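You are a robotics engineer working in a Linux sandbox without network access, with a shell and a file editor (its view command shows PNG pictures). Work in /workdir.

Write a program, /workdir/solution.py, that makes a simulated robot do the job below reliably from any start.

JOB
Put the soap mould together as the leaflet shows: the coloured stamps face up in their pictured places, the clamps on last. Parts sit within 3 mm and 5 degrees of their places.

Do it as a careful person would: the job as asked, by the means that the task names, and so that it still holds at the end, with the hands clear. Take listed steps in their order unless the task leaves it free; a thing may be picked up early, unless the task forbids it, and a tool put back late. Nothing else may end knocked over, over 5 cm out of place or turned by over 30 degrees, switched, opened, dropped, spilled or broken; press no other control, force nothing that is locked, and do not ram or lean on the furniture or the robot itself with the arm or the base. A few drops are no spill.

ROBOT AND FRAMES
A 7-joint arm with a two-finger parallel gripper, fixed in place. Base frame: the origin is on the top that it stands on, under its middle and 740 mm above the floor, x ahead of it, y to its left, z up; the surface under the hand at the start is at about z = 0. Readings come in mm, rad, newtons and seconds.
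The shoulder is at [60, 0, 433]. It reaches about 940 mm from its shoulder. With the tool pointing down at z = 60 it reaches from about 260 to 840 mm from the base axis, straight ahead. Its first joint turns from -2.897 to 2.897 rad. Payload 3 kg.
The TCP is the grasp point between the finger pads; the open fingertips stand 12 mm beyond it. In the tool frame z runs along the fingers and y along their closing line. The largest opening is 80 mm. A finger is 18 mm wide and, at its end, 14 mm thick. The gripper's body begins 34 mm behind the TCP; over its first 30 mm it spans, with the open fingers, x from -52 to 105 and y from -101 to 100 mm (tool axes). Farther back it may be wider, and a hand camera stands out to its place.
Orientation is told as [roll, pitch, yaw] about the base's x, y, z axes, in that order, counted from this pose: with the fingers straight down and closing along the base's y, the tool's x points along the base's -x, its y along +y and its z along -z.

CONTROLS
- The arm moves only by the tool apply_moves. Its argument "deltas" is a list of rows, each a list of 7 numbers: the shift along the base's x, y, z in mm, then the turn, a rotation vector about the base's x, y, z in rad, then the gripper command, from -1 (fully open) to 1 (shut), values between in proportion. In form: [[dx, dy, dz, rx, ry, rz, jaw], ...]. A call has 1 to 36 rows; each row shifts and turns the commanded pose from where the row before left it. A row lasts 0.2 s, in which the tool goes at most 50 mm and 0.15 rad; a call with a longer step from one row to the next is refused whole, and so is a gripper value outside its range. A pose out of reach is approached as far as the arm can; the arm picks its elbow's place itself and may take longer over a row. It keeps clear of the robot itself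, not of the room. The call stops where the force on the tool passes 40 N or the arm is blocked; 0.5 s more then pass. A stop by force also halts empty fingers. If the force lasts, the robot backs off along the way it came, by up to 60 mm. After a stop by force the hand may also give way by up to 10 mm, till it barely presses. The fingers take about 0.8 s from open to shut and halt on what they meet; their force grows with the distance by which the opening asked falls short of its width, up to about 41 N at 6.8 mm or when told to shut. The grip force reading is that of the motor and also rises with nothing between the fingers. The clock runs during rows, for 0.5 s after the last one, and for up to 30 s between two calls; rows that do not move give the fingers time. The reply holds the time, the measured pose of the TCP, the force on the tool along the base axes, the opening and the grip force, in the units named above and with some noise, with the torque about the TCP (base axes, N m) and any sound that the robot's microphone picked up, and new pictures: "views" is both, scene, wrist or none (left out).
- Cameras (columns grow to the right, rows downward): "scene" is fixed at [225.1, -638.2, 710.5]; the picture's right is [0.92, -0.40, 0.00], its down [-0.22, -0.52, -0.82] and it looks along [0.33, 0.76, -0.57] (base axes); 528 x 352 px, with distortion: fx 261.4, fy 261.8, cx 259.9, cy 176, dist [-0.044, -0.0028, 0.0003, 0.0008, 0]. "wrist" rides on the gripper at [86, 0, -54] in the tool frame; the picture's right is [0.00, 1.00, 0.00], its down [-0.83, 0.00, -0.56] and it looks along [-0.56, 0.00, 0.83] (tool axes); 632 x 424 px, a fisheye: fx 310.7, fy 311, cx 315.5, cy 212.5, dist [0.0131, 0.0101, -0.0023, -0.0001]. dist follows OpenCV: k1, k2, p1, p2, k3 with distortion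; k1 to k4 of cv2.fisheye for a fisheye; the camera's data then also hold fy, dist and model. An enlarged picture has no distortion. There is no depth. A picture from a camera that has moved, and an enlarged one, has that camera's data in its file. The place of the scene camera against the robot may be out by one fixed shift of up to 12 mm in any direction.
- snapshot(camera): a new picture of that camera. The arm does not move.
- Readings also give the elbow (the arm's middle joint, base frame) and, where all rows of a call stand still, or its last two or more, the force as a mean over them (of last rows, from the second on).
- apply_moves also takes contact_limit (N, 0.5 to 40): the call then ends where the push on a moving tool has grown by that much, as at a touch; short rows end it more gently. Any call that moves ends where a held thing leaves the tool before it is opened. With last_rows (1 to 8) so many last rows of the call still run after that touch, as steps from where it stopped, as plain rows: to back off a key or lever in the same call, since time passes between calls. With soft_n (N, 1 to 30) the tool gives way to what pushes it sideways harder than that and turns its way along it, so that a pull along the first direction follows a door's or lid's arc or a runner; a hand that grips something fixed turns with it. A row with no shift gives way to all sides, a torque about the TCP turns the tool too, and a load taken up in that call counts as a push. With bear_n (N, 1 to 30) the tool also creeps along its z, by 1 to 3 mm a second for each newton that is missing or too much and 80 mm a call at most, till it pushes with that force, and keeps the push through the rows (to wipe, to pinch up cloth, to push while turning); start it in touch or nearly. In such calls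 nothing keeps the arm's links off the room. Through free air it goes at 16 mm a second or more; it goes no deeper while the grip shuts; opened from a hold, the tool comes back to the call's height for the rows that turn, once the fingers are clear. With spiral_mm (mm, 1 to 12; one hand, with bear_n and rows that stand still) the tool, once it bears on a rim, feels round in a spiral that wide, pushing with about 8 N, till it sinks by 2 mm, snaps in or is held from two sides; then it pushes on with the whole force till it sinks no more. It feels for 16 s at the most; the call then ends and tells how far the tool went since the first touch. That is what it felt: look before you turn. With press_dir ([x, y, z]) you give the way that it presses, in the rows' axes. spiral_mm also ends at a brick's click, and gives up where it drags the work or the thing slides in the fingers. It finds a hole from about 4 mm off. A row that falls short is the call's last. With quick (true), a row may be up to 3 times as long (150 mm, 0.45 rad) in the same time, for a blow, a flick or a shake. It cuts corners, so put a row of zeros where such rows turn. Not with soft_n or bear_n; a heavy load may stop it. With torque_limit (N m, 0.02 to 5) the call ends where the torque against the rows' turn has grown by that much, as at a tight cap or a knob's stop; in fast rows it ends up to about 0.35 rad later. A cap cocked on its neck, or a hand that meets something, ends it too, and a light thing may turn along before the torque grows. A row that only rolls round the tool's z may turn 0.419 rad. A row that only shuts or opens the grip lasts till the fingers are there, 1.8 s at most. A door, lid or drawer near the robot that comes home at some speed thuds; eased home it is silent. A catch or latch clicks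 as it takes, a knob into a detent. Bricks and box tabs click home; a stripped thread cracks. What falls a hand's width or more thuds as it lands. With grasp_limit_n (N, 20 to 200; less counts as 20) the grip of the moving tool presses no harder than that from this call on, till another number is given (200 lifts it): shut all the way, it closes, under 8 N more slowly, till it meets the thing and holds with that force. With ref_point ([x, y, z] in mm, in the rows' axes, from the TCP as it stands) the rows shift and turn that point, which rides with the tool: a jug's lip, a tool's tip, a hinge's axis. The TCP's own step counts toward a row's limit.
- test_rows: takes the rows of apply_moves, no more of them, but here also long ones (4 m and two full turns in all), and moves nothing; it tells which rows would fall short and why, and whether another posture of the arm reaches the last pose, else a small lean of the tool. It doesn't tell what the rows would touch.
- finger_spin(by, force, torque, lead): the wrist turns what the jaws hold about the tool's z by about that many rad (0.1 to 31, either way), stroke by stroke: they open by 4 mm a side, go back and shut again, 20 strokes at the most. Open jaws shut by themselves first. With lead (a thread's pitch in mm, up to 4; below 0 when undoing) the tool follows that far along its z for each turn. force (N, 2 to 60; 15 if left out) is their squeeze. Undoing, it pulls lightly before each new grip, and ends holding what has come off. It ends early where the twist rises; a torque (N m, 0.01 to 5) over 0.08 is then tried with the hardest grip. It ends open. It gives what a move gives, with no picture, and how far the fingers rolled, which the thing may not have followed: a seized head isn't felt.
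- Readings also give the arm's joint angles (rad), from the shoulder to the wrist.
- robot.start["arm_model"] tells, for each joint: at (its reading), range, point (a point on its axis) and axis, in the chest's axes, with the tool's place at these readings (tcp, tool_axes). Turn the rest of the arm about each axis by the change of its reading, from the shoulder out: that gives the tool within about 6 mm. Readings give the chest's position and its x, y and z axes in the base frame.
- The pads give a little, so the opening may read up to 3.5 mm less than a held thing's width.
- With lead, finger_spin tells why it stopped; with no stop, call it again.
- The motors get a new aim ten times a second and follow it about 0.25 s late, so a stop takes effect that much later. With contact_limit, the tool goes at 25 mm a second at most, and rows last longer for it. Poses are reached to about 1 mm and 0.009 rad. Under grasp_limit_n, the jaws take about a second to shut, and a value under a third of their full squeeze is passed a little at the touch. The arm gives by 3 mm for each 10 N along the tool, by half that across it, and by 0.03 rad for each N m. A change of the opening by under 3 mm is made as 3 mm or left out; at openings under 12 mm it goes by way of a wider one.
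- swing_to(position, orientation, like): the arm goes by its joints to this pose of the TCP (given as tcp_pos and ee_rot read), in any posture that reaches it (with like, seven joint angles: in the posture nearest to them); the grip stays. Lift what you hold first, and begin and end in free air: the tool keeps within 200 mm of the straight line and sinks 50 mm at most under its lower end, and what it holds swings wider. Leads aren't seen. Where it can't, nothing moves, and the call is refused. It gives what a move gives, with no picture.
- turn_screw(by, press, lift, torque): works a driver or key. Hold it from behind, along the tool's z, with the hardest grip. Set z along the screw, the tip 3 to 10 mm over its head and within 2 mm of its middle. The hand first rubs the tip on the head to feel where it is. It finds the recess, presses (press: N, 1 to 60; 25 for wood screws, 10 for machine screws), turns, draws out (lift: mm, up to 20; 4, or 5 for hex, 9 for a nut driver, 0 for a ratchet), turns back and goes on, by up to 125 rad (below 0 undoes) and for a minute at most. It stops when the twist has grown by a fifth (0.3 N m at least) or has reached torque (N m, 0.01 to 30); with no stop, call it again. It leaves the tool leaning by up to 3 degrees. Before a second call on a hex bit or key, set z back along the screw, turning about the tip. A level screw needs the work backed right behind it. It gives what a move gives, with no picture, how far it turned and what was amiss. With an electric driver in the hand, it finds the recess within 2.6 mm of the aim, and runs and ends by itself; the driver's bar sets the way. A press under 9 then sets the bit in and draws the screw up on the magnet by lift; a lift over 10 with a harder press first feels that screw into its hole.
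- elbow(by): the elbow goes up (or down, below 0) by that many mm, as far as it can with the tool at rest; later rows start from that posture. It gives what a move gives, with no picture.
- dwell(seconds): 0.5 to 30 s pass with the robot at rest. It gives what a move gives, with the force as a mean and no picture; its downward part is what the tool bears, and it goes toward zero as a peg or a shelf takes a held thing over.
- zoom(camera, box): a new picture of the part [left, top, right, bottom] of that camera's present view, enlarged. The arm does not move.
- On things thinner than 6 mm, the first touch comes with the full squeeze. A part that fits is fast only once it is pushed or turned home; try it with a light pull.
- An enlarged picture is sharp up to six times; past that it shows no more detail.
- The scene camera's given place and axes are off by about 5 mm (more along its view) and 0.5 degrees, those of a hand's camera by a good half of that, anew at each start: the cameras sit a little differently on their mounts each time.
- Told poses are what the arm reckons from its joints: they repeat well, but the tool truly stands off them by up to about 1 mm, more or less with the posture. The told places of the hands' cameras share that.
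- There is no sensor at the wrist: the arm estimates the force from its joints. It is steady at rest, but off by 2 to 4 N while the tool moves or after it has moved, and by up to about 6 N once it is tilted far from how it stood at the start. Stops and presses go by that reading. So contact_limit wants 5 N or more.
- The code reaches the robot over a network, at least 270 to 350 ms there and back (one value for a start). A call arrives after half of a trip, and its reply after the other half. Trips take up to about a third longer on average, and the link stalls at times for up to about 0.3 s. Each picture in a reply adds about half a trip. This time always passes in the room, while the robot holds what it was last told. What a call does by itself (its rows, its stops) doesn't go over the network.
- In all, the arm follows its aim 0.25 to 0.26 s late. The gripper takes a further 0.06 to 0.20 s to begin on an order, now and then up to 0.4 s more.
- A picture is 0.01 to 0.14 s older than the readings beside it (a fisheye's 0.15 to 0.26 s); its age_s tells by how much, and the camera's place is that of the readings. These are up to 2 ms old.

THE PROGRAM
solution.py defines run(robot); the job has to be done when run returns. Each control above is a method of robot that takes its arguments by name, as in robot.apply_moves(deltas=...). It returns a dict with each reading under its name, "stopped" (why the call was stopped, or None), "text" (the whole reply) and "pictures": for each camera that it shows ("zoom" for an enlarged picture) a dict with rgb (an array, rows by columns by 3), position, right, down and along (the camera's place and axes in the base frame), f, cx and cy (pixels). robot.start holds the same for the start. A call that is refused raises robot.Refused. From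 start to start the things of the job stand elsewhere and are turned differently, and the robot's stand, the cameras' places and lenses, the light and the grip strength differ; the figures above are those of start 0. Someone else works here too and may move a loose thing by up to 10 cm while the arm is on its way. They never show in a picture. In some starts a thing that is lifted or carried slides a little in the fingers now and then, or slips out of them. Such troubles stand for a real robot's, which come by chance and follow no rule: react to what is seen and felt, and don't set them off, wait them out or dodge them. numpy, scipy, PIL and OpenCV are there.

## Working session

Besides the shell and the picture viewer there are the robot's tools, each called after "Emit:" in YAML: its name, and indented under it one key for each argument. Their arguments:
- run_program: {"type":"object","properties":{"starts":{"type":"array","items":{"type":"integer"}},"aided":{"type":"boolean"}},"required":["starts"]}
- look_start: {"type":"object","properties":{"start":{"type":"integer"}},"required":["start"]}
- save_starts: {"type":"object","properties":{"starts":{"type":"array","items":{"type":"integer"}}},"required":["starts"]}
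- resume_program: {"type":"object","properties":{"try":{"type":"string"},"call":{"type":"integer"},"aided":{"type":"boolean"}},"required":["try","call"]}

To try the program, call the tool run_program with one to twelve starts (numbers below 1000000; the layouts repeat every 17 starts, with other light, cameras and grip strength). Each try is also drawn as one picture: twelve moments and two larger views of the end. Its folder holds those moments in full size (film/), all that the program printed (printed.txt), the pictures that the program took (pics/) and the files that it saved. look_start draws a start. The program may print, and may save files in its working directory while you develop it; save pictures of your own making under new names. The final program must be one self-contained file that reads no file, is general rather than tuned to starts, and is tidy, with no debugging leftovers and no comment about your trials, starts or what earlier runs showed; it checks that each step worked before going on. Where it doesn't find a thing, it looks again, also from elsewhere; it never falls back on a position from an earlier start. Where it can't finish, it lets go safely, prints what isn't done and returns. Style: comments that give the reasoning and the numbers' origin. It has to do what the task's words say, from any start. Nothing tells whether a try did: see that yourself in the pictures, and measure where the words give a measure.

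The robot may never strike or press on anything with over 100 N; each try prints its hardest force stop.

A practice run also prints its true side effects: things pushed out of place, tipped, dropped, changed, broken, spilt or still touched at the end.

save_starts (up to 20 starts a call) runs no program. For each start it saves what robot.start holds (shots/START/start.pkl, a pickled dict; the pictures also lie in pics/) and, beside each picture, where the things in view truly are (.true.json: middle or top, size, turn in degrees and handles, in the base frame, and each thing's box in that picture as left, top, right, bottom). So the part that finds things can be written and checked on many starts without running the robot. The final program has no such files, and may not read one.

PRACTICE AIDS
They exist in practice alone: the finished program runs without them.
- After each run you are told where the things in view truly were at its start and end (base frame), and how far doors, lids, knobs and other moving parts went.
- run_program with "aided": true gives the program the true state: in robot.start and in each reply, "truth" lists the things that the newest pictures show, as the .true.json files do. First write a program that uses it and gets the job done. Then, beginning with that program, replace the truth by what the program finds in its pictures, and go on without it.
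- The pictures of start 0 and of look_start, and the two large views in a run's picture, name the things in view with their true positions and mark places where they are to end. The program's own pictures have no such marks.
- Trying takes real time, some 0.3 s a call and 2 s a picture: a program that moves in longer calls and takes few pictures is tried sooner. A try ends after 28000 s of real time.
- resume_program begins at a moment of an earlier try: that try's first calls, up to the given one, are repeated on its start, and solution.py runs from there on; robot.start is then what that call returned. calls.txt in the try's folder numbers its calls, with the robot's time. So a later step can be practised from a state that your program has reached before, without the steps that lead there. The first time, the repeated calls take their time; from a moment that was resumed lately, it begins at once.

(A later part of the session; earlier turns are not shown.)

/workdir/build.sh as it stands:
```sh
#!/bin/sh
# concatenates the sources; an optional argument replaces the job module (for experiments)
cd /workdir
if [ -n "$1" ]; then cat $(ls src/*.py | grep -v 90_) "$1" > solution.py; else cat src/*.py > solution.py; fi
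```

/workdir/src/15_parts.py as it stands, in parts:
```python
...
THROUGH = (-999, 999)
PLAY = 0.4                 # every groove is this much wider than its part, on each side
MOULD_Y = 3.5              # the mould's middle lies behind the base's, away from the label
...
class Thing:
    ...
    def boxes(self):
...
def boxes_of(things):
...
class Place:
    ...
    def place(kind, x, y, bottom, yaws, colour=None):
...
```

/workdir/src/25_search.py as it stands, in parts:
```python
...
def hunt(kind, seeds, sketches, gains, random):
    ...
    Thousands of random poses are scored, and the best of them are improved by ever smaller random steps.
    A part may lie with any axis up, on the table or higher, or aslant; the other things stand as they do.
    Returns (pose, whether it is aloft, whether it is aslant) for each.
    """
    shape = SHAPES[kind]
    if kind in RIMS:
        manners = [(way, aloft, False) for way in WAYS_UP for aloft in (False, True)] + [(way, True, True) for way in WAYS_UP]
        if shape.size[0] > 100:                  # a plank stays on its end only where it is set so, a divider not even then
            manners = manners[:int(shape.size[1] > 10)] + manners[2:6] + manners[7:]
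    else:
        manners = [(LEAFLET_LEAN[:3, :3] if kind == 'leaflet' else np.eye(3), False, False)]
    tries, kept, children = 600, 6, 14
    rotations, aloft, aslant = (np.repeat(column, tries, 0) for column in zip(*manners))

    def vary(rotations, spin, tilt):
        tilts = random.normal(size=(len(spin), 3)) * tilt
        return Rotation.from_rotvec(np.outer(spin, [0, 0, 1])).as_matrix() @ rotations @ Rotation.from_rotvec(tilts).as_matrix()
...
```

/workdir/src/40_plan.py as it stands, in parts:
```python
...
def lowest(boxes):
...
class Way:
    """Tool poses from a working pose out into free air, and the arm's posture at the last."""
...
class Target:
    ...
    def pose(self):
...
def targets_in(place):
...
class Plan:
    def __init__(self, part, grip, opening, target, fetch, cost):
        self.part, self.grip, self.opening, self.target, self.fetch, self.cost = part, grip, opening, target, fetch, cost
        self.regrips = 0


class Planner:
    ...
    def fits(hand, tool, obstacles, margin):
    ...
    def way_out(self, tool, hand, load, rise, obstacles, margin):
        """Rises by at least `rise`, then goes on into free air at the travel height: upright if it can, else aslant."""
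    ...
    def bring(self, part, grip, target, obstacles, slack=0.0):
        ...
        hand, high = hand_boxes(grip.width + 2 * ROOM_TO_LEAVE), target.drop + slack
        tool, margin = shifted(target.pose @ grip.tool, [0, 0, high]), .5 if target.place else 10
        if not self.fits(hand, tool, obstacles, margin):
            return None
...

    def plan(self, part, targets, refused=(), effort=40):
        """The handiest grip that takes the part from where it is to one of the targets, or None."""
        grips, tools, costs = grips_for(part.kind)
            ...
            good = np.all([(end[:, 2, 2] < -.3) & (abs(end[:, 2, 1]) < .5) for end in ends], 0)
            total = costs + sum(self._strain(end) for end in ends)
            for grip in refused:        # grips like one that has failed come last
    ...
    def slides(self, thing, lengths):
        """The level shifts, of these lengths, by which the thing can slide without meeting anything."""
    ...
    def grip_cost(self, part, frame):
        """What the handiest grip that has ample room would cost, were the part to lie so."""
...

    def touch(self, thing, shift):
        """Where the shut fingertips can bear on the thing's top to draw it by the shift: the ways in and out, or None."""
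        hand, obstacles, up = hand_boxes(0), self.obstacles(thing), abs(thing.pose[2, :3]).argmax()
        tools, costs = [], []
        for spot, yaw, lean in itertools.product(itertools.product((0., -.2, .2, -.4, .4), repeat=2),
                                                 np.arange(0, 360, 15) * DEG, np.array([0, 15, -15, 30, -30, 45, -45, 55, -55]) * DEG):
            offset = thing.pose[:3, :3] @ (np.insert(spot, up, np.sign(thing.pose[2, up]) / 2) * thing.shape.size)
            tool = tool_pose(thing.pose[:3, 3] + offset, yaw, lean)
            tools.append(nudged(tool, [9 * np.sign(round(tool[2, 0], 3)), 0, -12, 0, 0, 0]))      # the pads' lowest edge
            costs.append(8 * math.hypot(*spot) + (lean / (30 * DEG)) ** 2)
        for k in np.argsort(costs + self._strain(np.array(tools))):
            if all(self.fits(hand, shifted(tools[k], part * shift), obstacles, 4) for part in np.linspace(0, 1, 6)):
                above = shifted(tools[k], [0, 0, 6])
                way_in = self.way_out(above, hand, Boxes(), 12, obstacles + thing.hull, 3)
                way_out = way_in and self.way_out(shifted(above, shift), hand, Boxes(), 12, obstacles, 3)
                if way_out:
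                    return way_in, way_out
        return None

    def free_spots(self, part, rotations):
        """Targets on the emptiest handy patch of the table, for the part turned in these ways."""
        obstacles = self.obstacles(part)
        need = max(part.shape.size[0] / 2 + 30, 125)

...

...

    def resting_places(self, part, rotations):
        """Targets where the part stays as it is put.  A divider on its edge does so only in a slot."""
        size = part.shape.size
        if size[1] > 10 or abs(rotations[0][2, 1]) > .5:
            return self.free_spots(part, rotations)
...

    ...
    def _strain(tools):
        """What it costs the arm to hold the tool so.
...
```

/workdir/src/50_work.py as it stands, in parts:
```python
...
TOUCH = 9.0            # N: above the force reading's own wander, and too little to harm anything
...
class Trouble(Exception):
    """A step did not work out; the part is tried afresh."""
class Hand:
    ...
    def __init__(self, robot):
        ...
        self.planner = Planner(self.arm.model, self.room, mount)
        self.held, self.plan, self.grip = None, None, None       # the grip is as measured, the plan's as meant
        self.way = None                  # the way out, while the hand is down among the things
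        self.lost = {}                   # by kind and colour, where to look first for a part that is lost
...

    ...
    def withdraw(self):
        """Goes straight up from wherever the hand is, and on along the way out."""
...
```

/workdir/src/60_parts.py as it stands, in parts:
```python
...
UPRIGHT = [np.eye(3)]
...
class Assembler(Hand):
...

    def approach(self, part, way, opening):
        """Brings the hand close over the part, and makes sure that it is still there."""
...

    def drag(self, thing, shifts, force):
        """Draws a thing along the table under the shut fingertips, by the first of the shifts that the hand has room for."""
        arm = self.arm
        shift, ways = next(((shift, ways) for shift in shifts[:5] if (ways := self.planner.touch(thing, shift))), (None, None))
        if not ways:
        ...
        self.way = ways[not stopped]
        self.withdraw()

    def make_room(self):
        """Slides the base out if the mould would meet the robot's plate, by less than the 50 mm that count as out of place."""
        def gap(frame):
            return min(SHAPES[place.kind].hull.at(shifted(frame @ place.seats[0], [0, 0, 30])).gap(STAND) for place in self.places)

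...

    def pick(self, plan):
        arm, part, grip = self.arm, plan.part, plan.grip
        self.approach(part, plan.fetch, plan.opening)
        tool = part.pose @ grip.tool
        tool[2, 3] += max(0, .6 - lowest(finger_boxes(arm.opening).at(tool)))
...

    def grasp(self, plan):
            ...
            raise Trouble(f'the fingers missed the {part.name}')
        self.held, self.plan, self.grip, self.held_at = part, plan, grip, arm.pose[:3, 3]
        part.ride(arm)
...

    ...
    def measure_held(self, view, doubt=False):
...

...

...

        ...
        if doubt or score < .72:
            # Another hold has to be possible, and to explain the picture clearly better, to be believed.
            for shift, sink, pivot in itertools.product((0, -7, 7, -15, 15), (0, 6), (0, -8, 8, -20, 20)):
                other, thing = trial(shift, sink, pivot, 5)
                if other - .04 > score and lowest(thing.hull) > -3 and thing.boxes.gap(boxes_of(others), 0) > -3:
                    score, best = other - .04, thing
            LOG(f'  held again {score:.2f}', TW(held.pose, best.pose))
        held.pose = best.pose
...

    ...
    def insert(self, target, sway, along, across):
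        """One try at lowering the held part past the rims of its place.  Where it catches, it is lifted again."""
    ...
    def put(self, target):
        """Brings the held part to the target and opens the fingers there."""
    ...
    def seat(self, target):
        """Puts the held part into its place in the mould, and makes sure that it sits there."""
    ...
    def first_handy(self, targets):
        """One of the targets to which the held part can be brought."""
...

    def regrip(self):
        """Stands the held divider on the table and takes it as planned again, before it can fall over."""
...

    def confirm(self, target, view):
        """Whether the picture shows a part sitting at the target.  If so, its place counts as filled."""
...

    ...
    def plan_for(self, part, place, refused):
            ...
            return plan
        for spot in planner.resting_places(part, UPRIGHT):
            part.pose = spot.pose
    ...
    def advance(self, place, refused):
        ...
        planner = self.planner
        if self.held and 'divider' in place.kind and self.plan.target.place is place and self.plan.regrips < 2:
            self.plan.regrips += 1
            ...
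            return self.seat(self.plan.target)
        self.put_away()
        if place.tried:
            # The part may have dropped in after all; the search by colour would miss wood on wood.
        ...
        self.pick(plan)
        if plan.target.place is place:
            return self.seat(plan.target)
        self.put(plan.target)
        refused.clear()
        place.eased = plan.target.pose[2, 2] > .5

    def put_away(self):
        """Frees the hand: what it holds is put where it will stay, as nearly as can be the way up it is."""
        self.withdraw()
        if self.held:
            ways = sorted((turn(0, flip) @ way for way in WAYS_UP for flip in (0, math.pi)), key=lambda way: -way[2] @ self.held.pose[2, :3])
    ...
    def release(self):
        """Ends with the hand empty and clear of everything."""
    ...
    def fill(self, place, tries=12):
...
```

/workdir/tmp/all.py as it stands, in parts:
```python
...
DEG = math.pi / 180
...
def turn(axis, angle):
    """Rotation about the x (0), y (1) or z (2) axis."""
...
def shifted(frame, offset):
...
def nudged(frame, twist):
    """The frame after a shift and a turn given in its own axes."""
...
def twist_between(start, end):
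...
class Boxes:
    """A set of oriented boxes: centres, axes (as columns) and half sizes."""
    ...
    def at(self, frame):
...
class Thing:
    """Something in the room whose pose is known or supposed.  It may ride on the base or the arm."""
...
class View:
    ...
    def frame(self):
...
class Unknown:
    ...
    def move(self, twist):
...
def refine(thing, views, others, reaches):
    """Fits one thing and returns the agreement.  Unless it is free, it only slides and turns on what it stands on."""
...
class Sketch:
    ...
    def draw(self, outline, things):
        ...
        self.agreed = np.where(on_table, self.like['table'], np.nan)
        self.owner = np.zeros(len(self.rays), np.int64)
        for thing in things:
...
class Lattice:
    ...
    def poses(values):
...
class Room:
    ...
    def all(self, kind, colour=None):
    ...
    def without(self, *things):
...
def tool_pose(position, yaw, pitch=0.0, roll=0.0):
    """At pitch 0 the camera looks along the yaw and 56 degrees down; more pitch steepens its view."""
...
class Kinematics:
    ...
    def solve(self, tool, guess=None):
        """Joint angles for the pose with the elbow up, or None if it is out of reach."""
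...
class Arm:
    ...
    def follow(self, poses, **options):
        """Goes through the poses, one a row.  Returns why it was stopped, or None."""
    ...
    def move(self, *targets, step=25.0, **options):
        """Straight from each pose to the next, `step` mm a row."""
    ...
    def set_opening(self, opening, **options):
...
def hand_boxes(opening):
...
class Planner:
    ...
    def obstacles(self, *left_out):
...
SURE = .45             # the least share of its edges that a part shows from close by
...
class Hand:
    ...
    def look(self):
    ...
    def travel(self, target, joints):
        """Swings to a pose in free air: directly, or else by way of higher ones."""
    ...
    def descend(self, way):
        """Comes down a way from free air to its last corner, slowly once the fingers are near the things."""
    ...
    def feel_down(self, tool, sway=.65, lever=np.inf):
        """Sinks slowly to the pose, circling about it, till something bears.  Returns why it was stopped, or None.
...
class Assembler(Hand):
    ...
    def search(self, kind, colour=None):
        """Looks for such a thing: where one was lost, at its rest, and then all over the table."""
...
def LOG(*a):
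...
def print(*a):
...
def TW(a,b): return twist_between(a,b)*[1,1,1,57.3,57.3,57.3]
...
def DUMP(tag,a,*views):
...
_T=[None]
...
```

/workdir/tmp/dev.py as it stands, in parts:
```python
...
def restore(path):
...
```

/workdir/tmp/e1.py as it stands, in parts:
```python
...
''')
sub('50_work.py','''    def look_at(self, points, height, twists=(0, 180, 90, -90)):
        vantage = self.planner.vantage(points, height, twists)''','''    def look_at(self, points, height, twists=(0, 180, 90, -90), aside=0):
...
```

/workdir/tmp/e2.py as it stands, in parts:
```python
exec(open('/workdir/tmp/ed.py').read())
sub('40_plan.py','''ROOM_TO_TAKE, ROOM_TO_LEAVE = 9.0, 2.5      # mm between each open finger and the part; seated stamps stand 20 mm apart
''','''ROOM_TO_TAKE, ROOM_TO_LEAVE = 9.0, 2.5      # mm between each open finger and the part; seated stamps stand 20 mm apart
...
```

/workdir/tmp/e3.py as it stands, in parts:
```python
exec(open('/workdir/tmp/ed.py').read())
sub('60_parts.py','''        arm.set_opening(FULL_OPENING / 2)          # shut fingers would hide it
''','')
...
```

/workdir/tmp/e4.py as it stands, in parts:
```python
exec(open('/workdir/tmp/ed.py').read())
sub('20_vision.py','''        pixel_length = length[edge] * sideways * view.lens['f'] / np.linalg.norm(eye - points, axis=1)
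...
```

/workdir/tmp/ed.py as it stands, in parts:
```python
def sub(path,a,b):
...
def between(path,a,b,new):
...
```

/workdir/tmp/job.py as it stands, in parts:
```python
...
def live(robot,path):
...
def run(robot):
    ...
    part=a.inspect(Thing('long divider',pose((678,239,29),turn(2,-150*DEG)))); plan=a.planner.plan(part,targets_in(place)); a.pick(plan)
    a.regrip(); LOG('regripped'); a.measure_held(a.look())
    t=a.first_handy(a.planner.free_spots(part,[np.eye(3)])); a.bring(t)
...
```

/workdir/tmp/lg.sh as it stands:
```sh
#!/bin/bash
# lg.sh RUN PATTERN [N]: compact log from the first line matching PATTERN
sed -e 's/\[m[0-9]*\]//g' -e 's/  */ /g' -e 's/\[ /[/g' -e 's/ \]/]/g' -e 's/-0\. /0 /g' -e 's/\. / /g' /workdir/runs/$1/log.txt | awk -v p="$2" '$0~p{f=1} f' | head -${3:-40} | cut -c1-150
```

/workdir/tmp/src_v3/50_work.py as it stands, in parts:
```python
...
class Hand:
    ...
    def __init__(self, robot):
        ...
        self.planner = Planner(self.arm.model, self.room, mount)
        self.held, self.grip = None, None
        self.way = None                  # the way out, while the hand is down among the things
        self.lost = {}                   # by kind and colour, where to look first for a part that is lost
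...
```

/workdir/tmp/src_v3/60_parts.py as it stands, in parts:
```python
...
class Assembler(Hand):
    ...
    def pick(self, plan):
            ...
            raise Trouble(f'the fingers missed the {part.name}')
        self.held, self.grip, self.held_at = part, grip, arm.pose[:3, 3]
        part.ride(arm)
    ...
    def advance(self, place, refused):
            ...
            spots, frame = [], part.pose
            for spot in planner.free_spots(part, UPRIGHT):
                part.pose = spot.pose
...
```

```bash
cd /workdir && tmp/lg.sh 030_start109 "d15\]" 3 | cut -c1-100; python - <<'E'
import re,glob,numpy as np
rows=[]
for f in sorted(glob.glob('/workdir/runs/02[34]*/log.txt')):
    L=[re.sub(r'\[[md]\d+\]','',l) for l in open(f)]; cur=''
    for i,l in enumerate(L):
        if re.search(r' t=\d+$',l): cur=l.split(' t=')[0].strip()
        if 'held again' in l and i+1<len(L) and 'true-est' in L[i+1] and 'long div' not in cur:
            n=lambda s:np.array(re.findall(r'-?\d+\.\d*',s),float)
            a,b,t=n(L[i-1]),n(l),n(L[i+1])
            if b[0]>a[0]+.001: print(f[14:26],cur[-8:],f'{a[0]:.2f}->{b[0]+.04:.2f}',b[1:4],b[4:7],'ERR',t[:3],t[-1],L[i+1].split('tilt')[1].split()[0])
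E
```

```text
[d15] held 0.67 [0.1 0.6 0.1 0.6 0.1 -0.1]
 held again 0.68 [12 0.8 7.5 0.1 -0.2 -0.1]
 true-est [-11.5 -1.1 -6.7] tilt 91 est 89.6
023_start102 side 0.50->0.82 [-1.4 -1.4 -9. ] [-0.4  3.6  0.2] ERR [-0.1  0.7 -0.2] 3.6 4
023_start104 clamp 0.71->0.81 [-0.5 -0.7 -1.9] [ 0.4 -1.2  0.2] ERR [0.6 0.7 2.4] 1.1 0
023_start108 ge stamp 0.64->0.80 [ 3.1  0.1 -9.7] [ -0.  -20.2   0. ] ERR [ 1.3  0.7 10. ] 20.3 0
023_start108 ge stamp 0.63->0.76 [ 0.1 -0.3  9.7] [ 0.1 20.4 -0.2] ERR [1.4 0.1 0.7] 20.1 20
023_start108 ge stamp 0.66->0.82 [ 2.7 -0.1 -8.7] [  0.1 -18.    0. ] ERR [1.6 0.2 9. ] 17.8 1
023_start108 ge stamp 0.57->0.72 [0.3 0.  9.4] [ 0.  18.7 -0.1] ERR [1.5 0.3 0.2] 19.0 19
023_start108 ge stamp 0.67->0.89 [ 2.9  0.3 -9.5] [  0.  -19.9   0.1] ERR [2.  0.1 9.7] 19.7 0
023_start108 ge stamp 0.63->0.75 [ 0.2 -0.  10.1] [-0.1 19.7 -0. ] ERR [ 1.4  0.9 -0.6] 19.9 20
023_start108 ge stamp 0.63->0.77 [ 3.4 -0.3 -9.7] [  0. -20.   0.] ERR [2.2 0.2 9.8] 19.8 0
023_start108 ge stamp 0.57->0.74 [ 0.3  0.2 10.1] [ 0. 20.  0.] ERR [ 1.8  0.2 -0.1] 20.3 20
023_start108 ge stamp 0.67->0.89 [ 3.2  0.2 -9.1] [ -0.  -19.7   0.1] ERR [1.8 0.  9.2] 19.6 0
023_start108 ge stamp 0.57->0.75 [-0.1 -0.3  9.8] [-0.  19.6 -0.2] ERR [ 1.2  0.4 -0.2] 19.6 20
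023_start108 ge stamp 0.63->0.83 [ 3.8  0.3 -9.4] [ -0.  -20.6   0.1] ERR [ 1.3  0.7 10. ] 20.4 0
023_start108 ge stamp 0.57->0.75 [-0.2 -0.2 10.2] [-0.  20.7  0. ] ERR [ 1.9  0.1 -0.2] 20.6 20
023_start108 ge stamp 0.60->0.72 [  3.3  -0.1 -10. ] [  0.1 -20.5   0. ] ERR [ 1.6  0.5 10. ] 20.7 0
023_start108 ge stamp 0.58->0.82 [ 0.1  0.1 10.5] [ 0.1 20.4 -0.2] ERR [ 1.4  0.4 -0.7] 0.4 0
023_start111 side 0.64->0.73 [-1.1  0.3  1.1] [-0.3  2.8  0.5] ERR [ 1.2  0.4 -0. ] 2.8 0
023_start111 end 0.69->0.79 [ 1.3  0.1 -0. ] [ 0.1 -0.5  0.1] ERR [-0.6 -1.2  1.6] 0.6 0
024_start105 nk stamp 0.72->0.79 [ 0.3 -0.3  0. ] [ 0.  -0.7 -0.2] ERR [-0.8 -0.3  1.5] 0.6 0
024_start105 en stamp 0.50->0.85 [ 0.   0.9 -4. ] [ 0.  -2.2 -0.5] ERR [-1.3 -0.7  0.4] 2.3 2
024_start105 ue stamp 0.71->0.81 [ 0.1 -0.3 -1.1] [0.2 1.1 0.1] ERR [0.7 1.  1.3] 1.3 0
024_start105 ue stamp 0.36->0.50 [-9.4  0.3  0.8] [ 0.  -1.8 -0.1] ERR [9.4 0.7 0.6] 1.7 1
024_start105 ue stamp 0.05->0.11 [10.3 -0.6 -1.4] [-0.  -3.7 -0. ] ERR [-0.6  2.   3.5] 3.3 0
024_start105 ue stamp 0.05->0.17 [ 4.8 -0.4  5.4] [ 0.  22.7 -0.1] ERR [-4.2  2.3 -4.1] 22.9 4
024_start105 ue stamp 0.36->0.61 [-3.9  1.6 -1. ] [-0.1  1.2  0.1] ERR [-1.3  0.5 -1.1] 1.0 0
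024_start105 side 0.39->0.67 [-11.8  -1.   -5.8] [ 0.2  1.1 -0.3] ERR [ 12.5   0.7 -12. ] 1.3 1
024_start105 side 0.52->0.73 [ 5.2  0.5 -1.7] [-0.1  0.2  0.2] ERR [-0.  -0.4 -1.1] 0.3 1
024_start105 end 0.68->0.79 [ 1.  -0.3 -1. ] [-0.  -0.5 -0.1] ERR [-0.9 -0.6  1.5] 0.8 1
024_start109 ue stamp 0.69->0.77 [ 0.4  0.3 -0. ] [0.1 0.6 0.2] ERR [-1.3 -0.4 -0.1] 0.6 0
024_start109 side 0.71->0.81 [-1.1 -0.2 -0.3] [ 0.  -0.2  0.1] ERR [-0.2  0.2 -0.4] 0.1 0
024_start109 side 0.77->0.82 [-0.7 -0.1 -0.2] [0.1 0.2 0.1] ERR [-0.3 -0.1 -0.3] 0.3 0
024_start113 side 0.72->0.77 [ 0.6 -0.1 -0.2] [ 0.1  0.3 -0.2] ERR [ 0.   0.4 -0. ] 0.5 0awk: warning: escape sequence `\]' treated as plain `]'
```

```bash
cd /workdir && python - <<'E'
exec(open('/workdir/tmp/ed.py').read())
sub('60_parts.py',"""            # Another hold has to be possible, and to explain the picture clearly better, to be believed.
""","""            # Another hold has to be possible, and the further it is from the last, the better it has to explain the picture.
""")
sub('60_parts.py',"""                if other - .04 > score and lowest(thing.hull) > -3 and thing.boxes.gap(boxes_of(others), 0) > -3:
                    score, best = other - .04, thing
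""","""                change = twist_between(held.pose, thing.pose)
                other -= .03 + .007 * np.linalg.norm(change[:3]) + .2 * np.linalg.norm(change[3:])
                if other > score and lowest(thing.hull) > -3 and thing.boxes.gap(boxes_of(others), 0) > -3:
                    score, best = other, thing
""")
sub('40_plan.py','''    def plan(self, part, targets, refused=(), effort=40):
        """The handiest grip that takes the part from where it is to one of the targets, or None."""''','''    def plan(self, part, targets, refused=(), closing=None, effort=40):
        """The handiest grip that takes the part from where it is to one of the targets, or None.

        If the fingers are round the part already, `closing` gives their closing line in its frame.
        """''')
sub('40_plan.py',"            total = costs + sum(","            good &= closing is None or tools[:, :3, 1] @ closing > .9\n            total = costs + sum(")
sub('40_plan.py',"        self.regrips = 0\n","")
sub('40_plan.py',"""        tool, margin = shifted(target.pose @ grip.tool, [0, 0, high]), .5 if target.place else 10
""","""        tool, margin = shifted(target.pose @ grip.tool, [0, 0, high]), .5 if target.place or slack else 10
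""")
between('60_parts.py',"    def regrip(self)","    def confirm",'''    def regrip(self, spot, place):
        """Stands the held divider on the table and takes it anew, as suits the place, without letting it fall over.

        That also levels it, and tells how deep it is in the fingers, which pictures of so thin a thing hardly do.
        """
        part, arm = self.held, self.arm
        self.put(spot)
        plan = self.planner.plan(part, targets_in(place), closing=self.grip.tool[:3, 1])
        if not plan:
            self.grasp(Plan(part, self.grip, arm.opening, spot, self.way, 0))
            raise Trouble(f'the {part.name} cannot be taken better')
        tool = part.pose @ plan.grip.tool
        # The hand rights itself early on its way along the divider, so that it clears the divider's top.
        arm.move(pose(.7 * arm.aim[:3, 3] + .3 * tool[:3, 3], tool[:3, :3]), tool, step=4, contact_limit=TOUCH)
        self.way = plan.fetch
        self.grasp(plan)
        return plan

''')
sub('60_parts.py',"        for spot in planner.resting_places(part, UPRIGHT):","        for spot in planner.free_spots(part, UPRIGHT):")
between('60_parts.py',"        if self.held and 'divider' in place.kind and self.plan","        self.put_away()\n        if place.tried",'''        self.withdraw()
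        if self.held and self.grip.width < THIN:
            spot = self.first_handy(planner.free_spots(self.held, UPRIGHT))
            if spot:
                return self.seat(self.regrip(spot, place).target)
''')
between('60_parts.py',"        if plan.target.place is place:\n            return self.seat","    def put_away",'''        if plan.target.place is place:
            self.seat(plan.target)
        elif plan.grip.width < THIN and not plan.target.place:
            self.seat(self.regrip(plan.target, place).target)
        else:
            self.put(plan.target)
            refused.clear()
            place.eased = plan.target.pose[2, 2] > .5

''')
sub('40_plan.py',"if size[1] > 10 or abs","if size[1] > THIN or abs")
sub('25_search.py',"int(shape.size[1] > 10)","int(shape.size[1] > THIN)")
sub('15_parts.py',"PLAY = 0.4 ","THIN = 8.0                 # the dividers are thinner than this, all else is thicker\nPLAY = 0.4 ")
sub('60_parts.py',"self.held, self.plan, self.grip, self.held_at = part, plan, grip, arm.pose[:3, 3]","self.held, self.grip, self.held_at = part, grip, arm.pose[:3, 3]")
sub('50_work.py',"        self.held, self.plan, self.grip = None, None, None       # the grip is as measured, the plan's as meant\n","        self.held, self.grip = None, None\n")
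E
sed -i "s/    a.regrip(); LOG('regripped'); a.measure_held(a.look())/    a.regrip(a.first_handy(a.planner.free_spots(part,UPRIGHT)),place)/" tmp/job.py; ./build.sh tmp/job.py
```

```text
(no output)
```

Emit:
resume_program:
  try: "024_start109"
  call: 466
  aided: true

```text
start 109: the program ran to its end; ended at 1353 s after 226 calls; force stops 0; side effects: none; picture: runs/031_start109/film.png
truly, at the start (base frame, mm): pink soap stamp middle [479.0, -84.0, 6.0], turned -18.0 degrees; orange soap stamp middle [212.0, -21.0, 6.0], turned -129.0 degrees; yellow soap stamp middle [68.0, -163.0, 6.0], turned -56.0 degrees; green soap stamp middle [230.0, -346.0, 6.0], turned -6.0 degrees; purple soap stamp middle [558.0, -51.0, 6.0], turned 59.0 degrees; blue soap stamp middle [181.0, -71.0, 6.0], turned -134.0 degrees; dark mould clamp middle [440.0, 329.0, 14.0], turned 57.0 degrees; dark mould clamp middle [654.0, 281.0, 20.0], turned -150.0 degrees; long divider middle [678.0, 239.0, 29.0], turned -150.0 degrees; mould side middle [702.0, 198.0, 33.0], turned -150.0 degrees; mould side middle [725.0, 156.0, 33.0], turned 30.0 degrees; short divider middle [307.0, -169.0, 29.0], turned -132.0 degrees; short divider middle [338.0, -197.0, 29.0], turned -132.0 degrees; mould end middle [369.0, -226.0, 29.0], turned -132.0 degrees; mould end middle [481.0, -351.0, 23.0], turned -14.0 degrees; leaflet middle [710.0, -152.0, 133.0], turned -136.0 degrees
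truly, at the end (base frame, mm): pink soap stamp middle [483.0, 92.0, 26.0], turned 45.0 degrees; orange soap stamp middle [443.0, 53.0, 26.0], turned -135.0 degrees; yellow soap stamp middle [403.0, 13.0, 26.0], turned -135.0 degrees; green soap stamp middle [428.0, 146.0, 26.0], turned -135.0 degrees; purple soap stamp middle [390.0, 106.0, 26.0], turned -135.0 degrees; blue soap stamp middle [350.0, 67.0, 26.0], turned 45.0 degrees; dark mould clamp middle [494.0, 156.0, 62.0], turned -45.0 degrees; dark mould clamp middle [338.0, 3.0, 62.0], turned 135.0 degrees; long divider middle [416.0, 80.0, 47.0], turned 45.0 degrees; mould side middle [472.0, 23.0, 43.0], turned 45.0 degrees; mould side middle [360.0, 137.0, 43.0], turned -135.0 degrees; short divider middle [396.0, 60.0, 47.0], turned 135.0 degrees; short divider middle [436.0, 100.0, 47.0], turned -45.0 degrees; mould end middle [353.0, 18.0, 47.0], turned -45.0 degrees; mould end middle [478.0, 142.0, 47.0], turned 135.0 degrees; soap mould base middle [414.0, 82.0, 12.0], turned -135.0 degrees
```

```bash
cd /workdir; tmp/lg.sh 024_start106 "^green" 12 | cut -c1-120; cat > tmp/t9.py <<'E'
exec(open('/workdir/tmp/dev.py').read())
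import glob
n=max(int(f.split('/d')[-1][:-4]) for f in glob.glob('runs/024_start106/d*.pkl'))
a,vs=restore(f'runs/024_start106/d{n}'); P=a.planner
print([ (t.name,t.pose[:3,3].round()) for t in a.room.things if not t.carrier and np.linalg.norm(t.pose[:2,3]-[110,178])<400])
a.room.things=a.room.without(*a.room.all('stamp','green'))
part=Thing('stamp',pose((110,178,5.5),turn(2,30*DEG)),'green'); a.room.things.append(part); ob=P.obstacles(part); hand=hand_boxes(0)
for lean in (45,55,65,72,80):
  for sg in (1,-1):
    R=[]
    for yaw in np.arange(0,360,15):
      for spot in itertools.product((0.,-.2,.2,-.4,.4),repeat=2):
        tool=tool_pose(part.pose[:3,3]+part.pose[:3,:3]@(np.r_[spot,.5]*part.shape.size),yaw*DEG,sg*lean*DEG); tool=nudged(tool,[9*np.sign(tool[2,0]),0,-12,0,0,0])
        h=hand.at(tool); g=h.gap(ob)
        if g>0 and lowest(h)>.6: R.append((round(g,1),yaw,spot,round(lowest(h),1),P.model.solve(tool) is not None))
    print(sg*lean,len(R),sum(r[-1] for r in R),sorted(R)[-1:],sorted(r for r in R if r[-1])[-1:])
E
python tmp/t9.py 2>&1 | sed 's/np.float64//g;s/np.int64//g;s/array//g'
```

```text
green stamp t=221
[d22] inspect 0.82 [205.9 155.7 5.6] up [0 0 1.] [-1.3 0.3 0.4 -0.3 0 179.3]
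 true-est [1 0.4 0.4] tilt 0 est 0.2
 plan 9.1 seat [2.1 0 13.9] lean 20 bite 6
[d23] near 0.02 [-1.2 0.3 0.1 0 0 -1.2]
!! green stamp: the green stamp is not under the hand
[d24]!! green stamp: the green stamp is not where it was
[d25] inspect 0.50 [108.5 177.1 4.6] up [0 0 1.] [0 -1.5 -0.7 0 0.2 -0.5]
 true-est [1.4 1 1.4] tilt 0 est 0.2
!! green stamp: the green stamp cannot be reached
[d26] inspect 0.43 [108.7 177.5 5.] up [0 0 1.] [0.1 0.4 0.3 0 0 -0.1]
 true-est [1.3 0.6 1.] tilt 0 est 0.2
[('end', ([501., 122.,  28.])), ('short rest', ([437., 118.,  10.])), ('short divider', ([416., 117.,  29.])), ('short divider', ([374., 112.,  29.])), ('purple stamp', ([292., 156.,   5.])), ('blue stamp', ([198.,  96.,   6.])), ('base', ([284., 400.,  12.]))]
45 1 1 [((1.9), (0), (0.4, -0.4), (11.0), True)] [((1.9), (0), (0.4, -0.4), (11.0), True)]
-45 0 0 [] []
55 13 13 [((2.9), (90), (0.4, 0.4), (6.6), True)] [((2.9), (90), (0.4, 0.4), (6.6), True)]
-55 0 0 [] []
65 0 0 [] []
-65 0 0 [] []
72 0 0 [] []
-72 0 0 [] []
80 0 0 [] []
-80 0 0 [] []
```

```bash
cd /workdir && python - <<'E'
exec(open('/workdir/tmp/ed.py').read())
between('40_plan.py',"    def touch(self","    def free_spots",'''    def touch(self, thing, shift):
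        """The way for the shut fingertips to a spot on the thing's top, from which they can draw it by the shift; or None.

        The hand comes down where the drawing will end, and slides in from there: so it gets under the robot's plate.
        """
        hand, obstacles, up = hand_boxes(0), self.obstacles(thing), abs(thing.pose[2, :3]).argmax()
        tools, costs = [], []
        for spot, yaw, lean in itertools.product(itertools.product((0., -.25, .25, -.43, .43), repeat=2), np.arange(0, 360, 15) * DEG,
                                                 np.array([0, 15, -15, 30, -30, 45, 51, 57]) * DEG):
            offset = thing.pose[:3, :3] @ (np.insert(spot, up, np.sign(thing.pose[2, up]) / 2) * thing.shape.size)
            tool = tool_pose(thing.pose[:3, 3] + offset + [0, 0, 3], yaw, lean)
            tools.append(nudged(tool, [9 * np.sign(round(tool[2, 0], 3)), 0, -12, 0, 0, 0]))      # the pads' lowest edge
            costs.append(8 * math.hypot(*spot) + (lean / (30 * DEG)) ** 2)
        for margin, k in itertools.product((4, 0), np.argsort(costs + self._strain(np.array(tools)))):
            if all(self.fits(hand, shifted(tools[k], part * shift - [0, 0, 3 * (part > 0)]), obstacles, margin)
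                   for part in np.linspace(0, 1, 6)) and self.model.solve(tools[k]) is not None:
                way = self.way_out(shifted(tools[k], shift), hand, Boxes(), 12, obstacles, 3)
                if way:
                    return Way([tools[k]] * 2 + way.poses, way.joints)
        return None

''')
between('60_parts.py',"        shift, ways = next(","    def make_room",'''        shift, way = next(((shift, way) for shift in shifts[:8] if (way := self.planner.touch(thing, shift))), (None, None))
        if not way:
            raise Trouble(f'the {thing.name} cannot be reached')
        LOG('  drag', shift, way.poses[0][:3, 3], way.poses[0][:3, 2])
        arm.set_opening(0)
        self.descend(way)
        if not self.feel_down(shifted(arm.aim, [0, 0, -9])):
            raise Trouble(f'the fingertips did not meet the {thing.name}')
        start = arm.pose[:3, 3]
        LOG('  touched', start, arm.force, arm.reply['stopped'])
        stopped = arm.follow([arm.aim] * 6 + between(arm.aim, shifted(arm.aim, shift), 5), bear_n=force, press_dir=[0, 0, -1])
        LOG('  dragged', arm.pose[:3, 3], arm.force, stopped, arm.reply['text'][-300:])
        arm.aim = arm.pose
        thing.pose = shifted(thing.pose, (arm.pose[:3, 3] - start) * [1, 1, 0])
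        self.withdraw()

''')
# approach() is now used by pick alone
between('60_parts.py',"    def approach(self","    def drag(self","")
sub('60_parts.py',"""        self.approach(part, plan.fetch, plan.opening)
""","""        arm.opening = plan.opening
        self.descend(plan.fetch)
        before, view = part.pose, self.look()
        DUMP('near', self, view)
        # From straight above, a wide search may take one edge for another; so it is the last resort.
        for reaches in ((1.6, 1), (5, 2.5, 1.2)):
            score = refine(part, [view], self.room.without(part), reaches)
            LOG(f'  near {score:.2f}', TW(before, part.pose))
            if score > SURE:
                break
            part.pose = before
        else:
            raise Trouble(f'the {part.name} is not under the hand')
""")
E
cat tmp/live.py > tmp/job.py; cat >> tmp/job.py <<'E'
def run(robot):
    a=live(robot,'024_start106/d25'); a.room.things.append(Thing('stamp',pose((109,177,5.5)),'green'))
    a.fill(a.places[3],5); a.release()
E
./build.sh tmp/job.py; python tmp/callof.py 024_start106 25; python - <<'E'
exec(open('/workdir/tmp/dev.py').read())
a,vs=restore('runs/024_start106/d26'); P=a.planner
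for yaw in (0,30,60,90):
  for xy in ((110,178),(100,147),(125,128),(85,165)):
    part=Thing('stamp',pose((*xy,5.5),turn(2,yaw*DEG)),'green'); t0=time.time()
    shifts = sorted(P.slides(part, (30, 60, 90, 130)),key=lambda shift: P.grip_cost(part, shifted(part.pose, shift)) + np.linalg.norm(shift) / 40)
    r=next(((k,s,w.poses[0][:3,2]) for k,s in enumerate(shifts[:8]) if (w:=P.touch(part,s))),None)
    print(yaw,xy,len(shifts),r,f'{time.time()-t0:.0f}s',flush=True)
E
```

```text
25 examine ['133']
0 (110, 178) 62 (0, array([90.,  0.,  0.]), array([-0.78,  0.  , -0.63])) 2s
0 (100, 147) 62 (4, array([28.19, 10.26,  0.  ]), array([-0.84,  0.  , -0.54])) 11s
0 (125, 128) 50 (0, array([68.94, 57.85,  0.  ]), array([-0.71,  0.  , -0.71])) 1s
0 (85, 165) 65 None 16s
30 (110, 178) 61 (0, array([90.,  0.,  0.]), array([-0.71,  0.  , -0.71])) 2s
30 (100, 147) 60 (1, array([30.,  0.,  0.]), array([-0.84,  0.  , -0.54])) 3s
30 (125, 128) 50 (0, array([84.57, 30.78,  0.  ]), array([-0.71,  0.  , -0.71])) 1s
30 (85, 165) 65 None 15s
60 (110, 178) 62 (0, array([-22.57, 128.03,   0.  ]), array([-0.  , -0.78, -0.63])) 1s
60 (100, 147) 60 (2, array([30.,  0.,  0.]), array([-0.84,  0.  , -0.54])) 6s
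60 (125, 128) 49 (0, array([99.59, 83.56,  0.  ]), array([-0.71,  0.  , -0.71])) 1s
60 (85, 165) 65 (0, array([ 22.57, 128.03,   0.  ]), array([-0.  , -0.84, -0.54])) 2s
90 (110, 178) 61 (0, array([-15.63,  88.63,   0.  ]), array([-0.  , -0.78, -0.63])) 2s
90 (100, 147) 61 None 17s
90 (125, 128) 52 (0, array([68.94, 57.85,  0.  ]), array([-0.71,  0.  , -0.71])) 1s
90 (85, 165) 66 None 16s
```

Emit:
resume_program:
  try: "024_start106"
  call: 133
  aided: true

```text
start 106: the program ran to its end; ended at 401 s after 59 calls; force stops 0; side effects: none; picture: runs/032_start106/film.png
truly, at the start (base frame, mm): pink soap stamp middle [458.0, 260.0, 6.0], turned 46.0 degrees; orange soap stamp middle [464.0, 468.0, 6.0], turned -120.0 degrees; yellow soap stamp middle [362.0, -15.0, 6.0], turned -82.0 degrees; green soap stamp middle [207.0, 156.0, 6.0], turned -95.0 degrees; purple soap stamp middle [292.0, 157.0, 6.0], turned 55.0 degrees; blue soap stamp middle [199.0, 96.0, 6.0], turned -94.0 degrees; dark mould clamp middle [216.0, 766.0, 14.0], turned 109.0 degrees; dark mould clamp middle [350.0, 690.0, 20.0], turned -87.0 degrees; long divider middle [398.0, 692.0, 29.0], turned -87.0 degrees; mould side middle [446.0, 695.0, 33.0], turned -87.0 degrees; mould side middle [494.0, 697.0, 33.0], turned 93.0 degrees; short divider middle [374.0, 113.0, 29.0], turned -86.0 degrees; short divider middle [416.0, 116.0, 29.0], turned -86.0 degrees; mould end middle [632.0, 33.0, 23.0], turned 95.0 degrees; mould end middle [500.0, 122.0, 29.0], turned -86.0 degrees; soap mould base middle [285.0, 400.0, 12.0], turned -90.0 degrees
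truly, at the end (base frame, mm): pink soap stamp middle [326.0, 456.0, 26.0], turned -90.0 degrees; orange soap stamp middle [326.0, 400.0, 26.0], turned 90.0 degrees; yellow soap stamp middle [326.0, 344.0, 26.0], turned -90.0 degrees; green soap stamp middle [250.0, 456.0, 26.0], turned -90.0 degrees; purple soap stamp middle [333.0, 159.0, 6.0], turned 57.0 degrees; blue soap stamp middle [199.0, 96.0, 6.0], turned -94.0 degrees; dark mould clamp middle [216.0, 766.0, 14.0], turned 109.0 degrees; dark mould clamp middle [350.0, 690.0, 20.0], turned -87.0 degrees; long divider middle [398.0, 692.0, 29.0], turned -87.0 degrees; mould side middle [446.0, 695.0, 33.0], turned -87.0 degrees; mould side middle [494.0, 697.0, 33.0], turned 93.0 degrees; short divider middle [384.0, 116.0, 29.0], turned -89.0 degrees; short divider middle [428.0, 117.0, 29.0], turned -90.0 degrees; mould end middle [632.0, 33.0, 23.0], turned 95.0 degrees; mould end middle [510.0, 117.0, 29.0], turned -90.0 degrees; soap mould base middle [285.0, 400.0, 12.0], turned -90.0 degrees
green stamp: the green stamp is not where it was
```

```bash
cd /workdir && tmp/lg.sh 032_start106 "inspect" 16 | cut -c1-150; grep dragged runs/032*/log.txt | cut -c1-420 | head -1
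```

```text
[d1] inspect 0.47 [108.7 177.8 5.2] up [0 0 1.] [-0.3 0.8 -0.3 0.3 0.2 176.1]
 true-est [-1.3 -0.2 0.8] tilt 0 est 0.2
 drag [90 0 0.] [135.8 167.2 28.2] [-0.8 0 -0.6]
 touched [135.8 167 25.6] [-0.5 -1.6 3.9] stopped in row 13: the force on the tool changed by as much as was asked; the commanded pose now lies on the
 dragged [223.2 166.5 14.4] [-7 -1.8 8.7] the arm fell short 0.35]
width: 0.0
gripper_force: 20.9
joint angles: [0.436, 0.77, 0.098, 2.489, 0.497, 0.761, 0.012]
elbow: [309.0, 125.2, 603.1]
joints allow a turn about the tool's z of: [2.443, -4.712]
chest position: [0.1, -0.1, 432.9]
chest axes: [[1.0, 0.0, 0.0001], [0.0, 1.0, 0.0001], [-0.0001, -0.0001, 1.0]]
[d2] gone purple stamp [291.5 156.6 5.8]
!! green stamp: the green stamp is not where it was
[d3] inspect 0.64 [115.4 177.3 5.7] up [0 0 1.] [-0.2 -0.3 0.2 -0.2 0.1 -0.]
 true-est [1.6 0.8 0.3] tilt 0 est 0.2
  dragged [223.2 166.5  14.4] [-7.  -1.8  8.7] the arm fell short 0.35]
```

```bash
cd /workdir; python tmp/callof.py 024_start106 1 2; cat tmp/live.py > tmp/job.py; cat >> tmp/job.py <<'E'
def run(robot):
    a=live(robot,'024_start106/d2'); arm=a.arm; arm.opening=0
    def where():
        a.look(); return np.array([t['centre'] for t in _T[0] if 'yellow' in t['name']][0],float),[t['yaw'] for t in _T[0] if 'yellow' in t['name']][0]
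    p=np.array([362,-15,6.]); 
    for lean,force,sh,step in ((0,8,(0,-40),5),(51,8,(-30,0),5),(51,0,(30,0),3),(51,16,(-30,0),2),(51,4,(30,0),2)):
        t=tool_pose(p*[1,1,0]+[0,0,14],180*DEG if lean else 0,-0*DEG)
        t=tool_pose(p*[1,1,0]+[0,0,14],0,lean*DEG); t=nudged(t,[9*np.sign(round(t[2,0],3)),0,-12,0,0,0]); up=shifted(t,[0,0,170])
        a.travel(up,arm.model.solve(up)); arm.move(shifted(t,[0,0,20]),t,step=14); a.feel_down(shifted(t,[0,0,-9])); s=arm.pose[:3,3]
        if force: st=arm.follow([arm.aim]*6+between(arm.aim,shifted(arm.aim,[*sh,0]),step),bear_n=force,press_dir=[0,0,-1]); arm.aim=arm.pose
        else: st=arm.move(shifted(arm.aim,[0,0,-1.5]),shifted(arm.aim,[*sh,-1.5]),step=step)
        e=arm.pose[:3,3]; f=arm.force; arm.move(shifted(arm.aim,[0,0,120])); q,y=where()
        LOG('TEST',lean,force,'hand',e-s,'stamp',q-p,y,f,st); p=q
E
./build.sh tmp/job.py
```

```text
1 survey ['31']
2 examine ['36']
```

Emit:
resume_program:
  try: "024_start106"
  call: 36
  aided: true

```text
start 106: the program crashed; ended at 88 s after 0 calls; force stops 0; side effects: none; picture: runs/033_start106/film.png
truly, at the start (base frame, mm): pink soap stamp middle [458.0, 260.0, 6.0], turned 46.0 degrees; orange soap stamp middle [464.0, 468.0, 6.0], turned -120.0 degrees; yellow soap stamp middle [362.0, -15.0, 6.0], turned -82.0 degrees; green soap stamp middle [207.0, 156.0, 6.0], turned -95.0 degrees; purple soap stamp middle [292.0, 157.0, 6.0], turned 55.0 degrees; blue soap stamp middle [199.0, 96.0, 6.0], turned -94.0 degrees; dark mould clamp middle [216.0, 766.0, 14.0], turned 109.0 degrees; dark mould clamp middle [350.0, 690.0, 20.0], turned -87.0 degrees; long divider middle [398.0, 692.0, 29.0], turned -87.0 degrees; mould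 side middle [446.0, 695.0, 33.0], turned -87.0 degrees; mould side middle [494.0, 697.0, 33.0], turned 93.0 degrees; short divider middle [374.0, 113.0, 29.0], turned -86.0 degrees; short divider middle [416.0, 116.0, 29.0], turned -86.0 degrees; mould end middle [632.0, 33.0, 23.0], turned 95.0 degrees; mould end middle [500.0, 122.0, 29.0], turned -86.0 degrees; soap mould base middle [285.0, 400.0, 12.0], turned -90.0 degrees
truly, at the end (base frame, mm): pink soap stamp middle [458.0, 260.0, 6.0], turned 46.0 degrees; orange soap stamp middle [464.0, 468.0, 6.0], turned -120.0 degrees; yellow soap stamp middle [362.0, -15.0, 6.0], turned -82.0 degrees; green soap stamp middle [207.0, 156.0, 6.0], turned -95.0 degrees; purple soap stamp middle [292.0, 157.0, 6.0], turned 55.0 degrees; blue soap stamp middle [199.0, 96.0, 6.0], turned -94.0 degrees; dark mould clamp middle [216.0, 766.0, 14.0], turned 109.0 degrees; dark mould clamp middle [350.0, 690.0, 20.0], turned -87.0 degrees; long divider middle [398.0, 692.0, 29.0], turned -87.0 degrees; mould side middle [446.0, 695.0, 33.0], turned -87.0 degrees; short divider middle [374.0, 113.0, 29.0], turned -86.0 degrees; short divider middle [416.0, 116.0, 29.0], turned -86.0 degrees; mould end middle [632.0, 33.0, 23.0], turned 95.0 degrees; mould end middle [500.0, 122.0, 29.0], turned -86.0 degrees; slotted rest middle [437.0, 118.0, 10.0], turned -86.0 degrees; leaflet middle [634.0, 403.0, 133.0], turned -93.0 degrees
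Traceback (most recent call last):
  File "solution.py", line 2298, in run
    a.travel(up,arm.model.solve(up)); arm.move(shifted(t,[0,0,20]),t,step=14); a.feel_down(shifted(t,[0,0,-9])); s=arm.pose[:3,3]
    ~~~~~~~~^^^^^^^^^^^^^^^^^^^^^^^^
  File "solution.py", line 1640, in travel
    halfway = aloft(arm.model.forward((arm.joints + joints) / 2)[0])
                                       ~~~~~~~~~~~^~~~~~~~
TypeError: unsupported operand type(s) for +: 'float' and 'NoneType'
```

```bash
cd /workdir && grep "TEST\|STOP" runs/033*/log.txt | cut -c1-170
```

```text
grep: runs/033*/log.txt: No such file or directory
```

```bash
cd /workdir && cat > tmp/t9.py <<'E'
exec(open('/workdir/tmp/dev.py').read())
a,vs=restore('runs/024_start106/d2'); M=a.arm.model
for z in (20,100,175,200,260,330):
    print(z,[ (lambda q:'--' if q is None else f'{q[3]:.2f}/{q[5]:.2f}')(M.solve(tool_pose((60+r,-15,z),0,0))) for r in (220,260,300,340,380,420)])
print(M.solve(nudged(tool_pose((362,-15,184),0,0),[0,0,-12,0,0,0])))
t=tool_pose((362,-15,184),0,51*DEG); print(M.solve(nudged(t,[9*np.sign(t[2,0]),0,-12,0,0,0])))
E
python tmp/t9.py
```

```text
20 ['--', '2.87/-0.48', '2.78/-0.36', '2.69/-0.25', '2.58/-0.15', '2.47/-0.06']
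100 ['--', '3.00/-0.27', '2.93/-0.15', '2.82/-0.06', '2.71/0.02', '2.59/0.10']
175 ['--', '--', '--', '2.90/0.19', '2.78/0.24', '2.65/0.29']
200 ['--', '--', '3.00/0.32', '2.91/0.28', '2.79/0.32', '2.66/0.36']
260 ['--', '--', '3.00/0.63', '2.91/0.52', '2.79/0.52', '2.66/0.54']
330 ['--', '3.00/1.31', '2.96/0.84', '2.85/0.79', '2.74/0.76', '2.61/0.76']
None
[-0.03  0.3  -0.    2.4  -0.03  1.33 -0.02]
```

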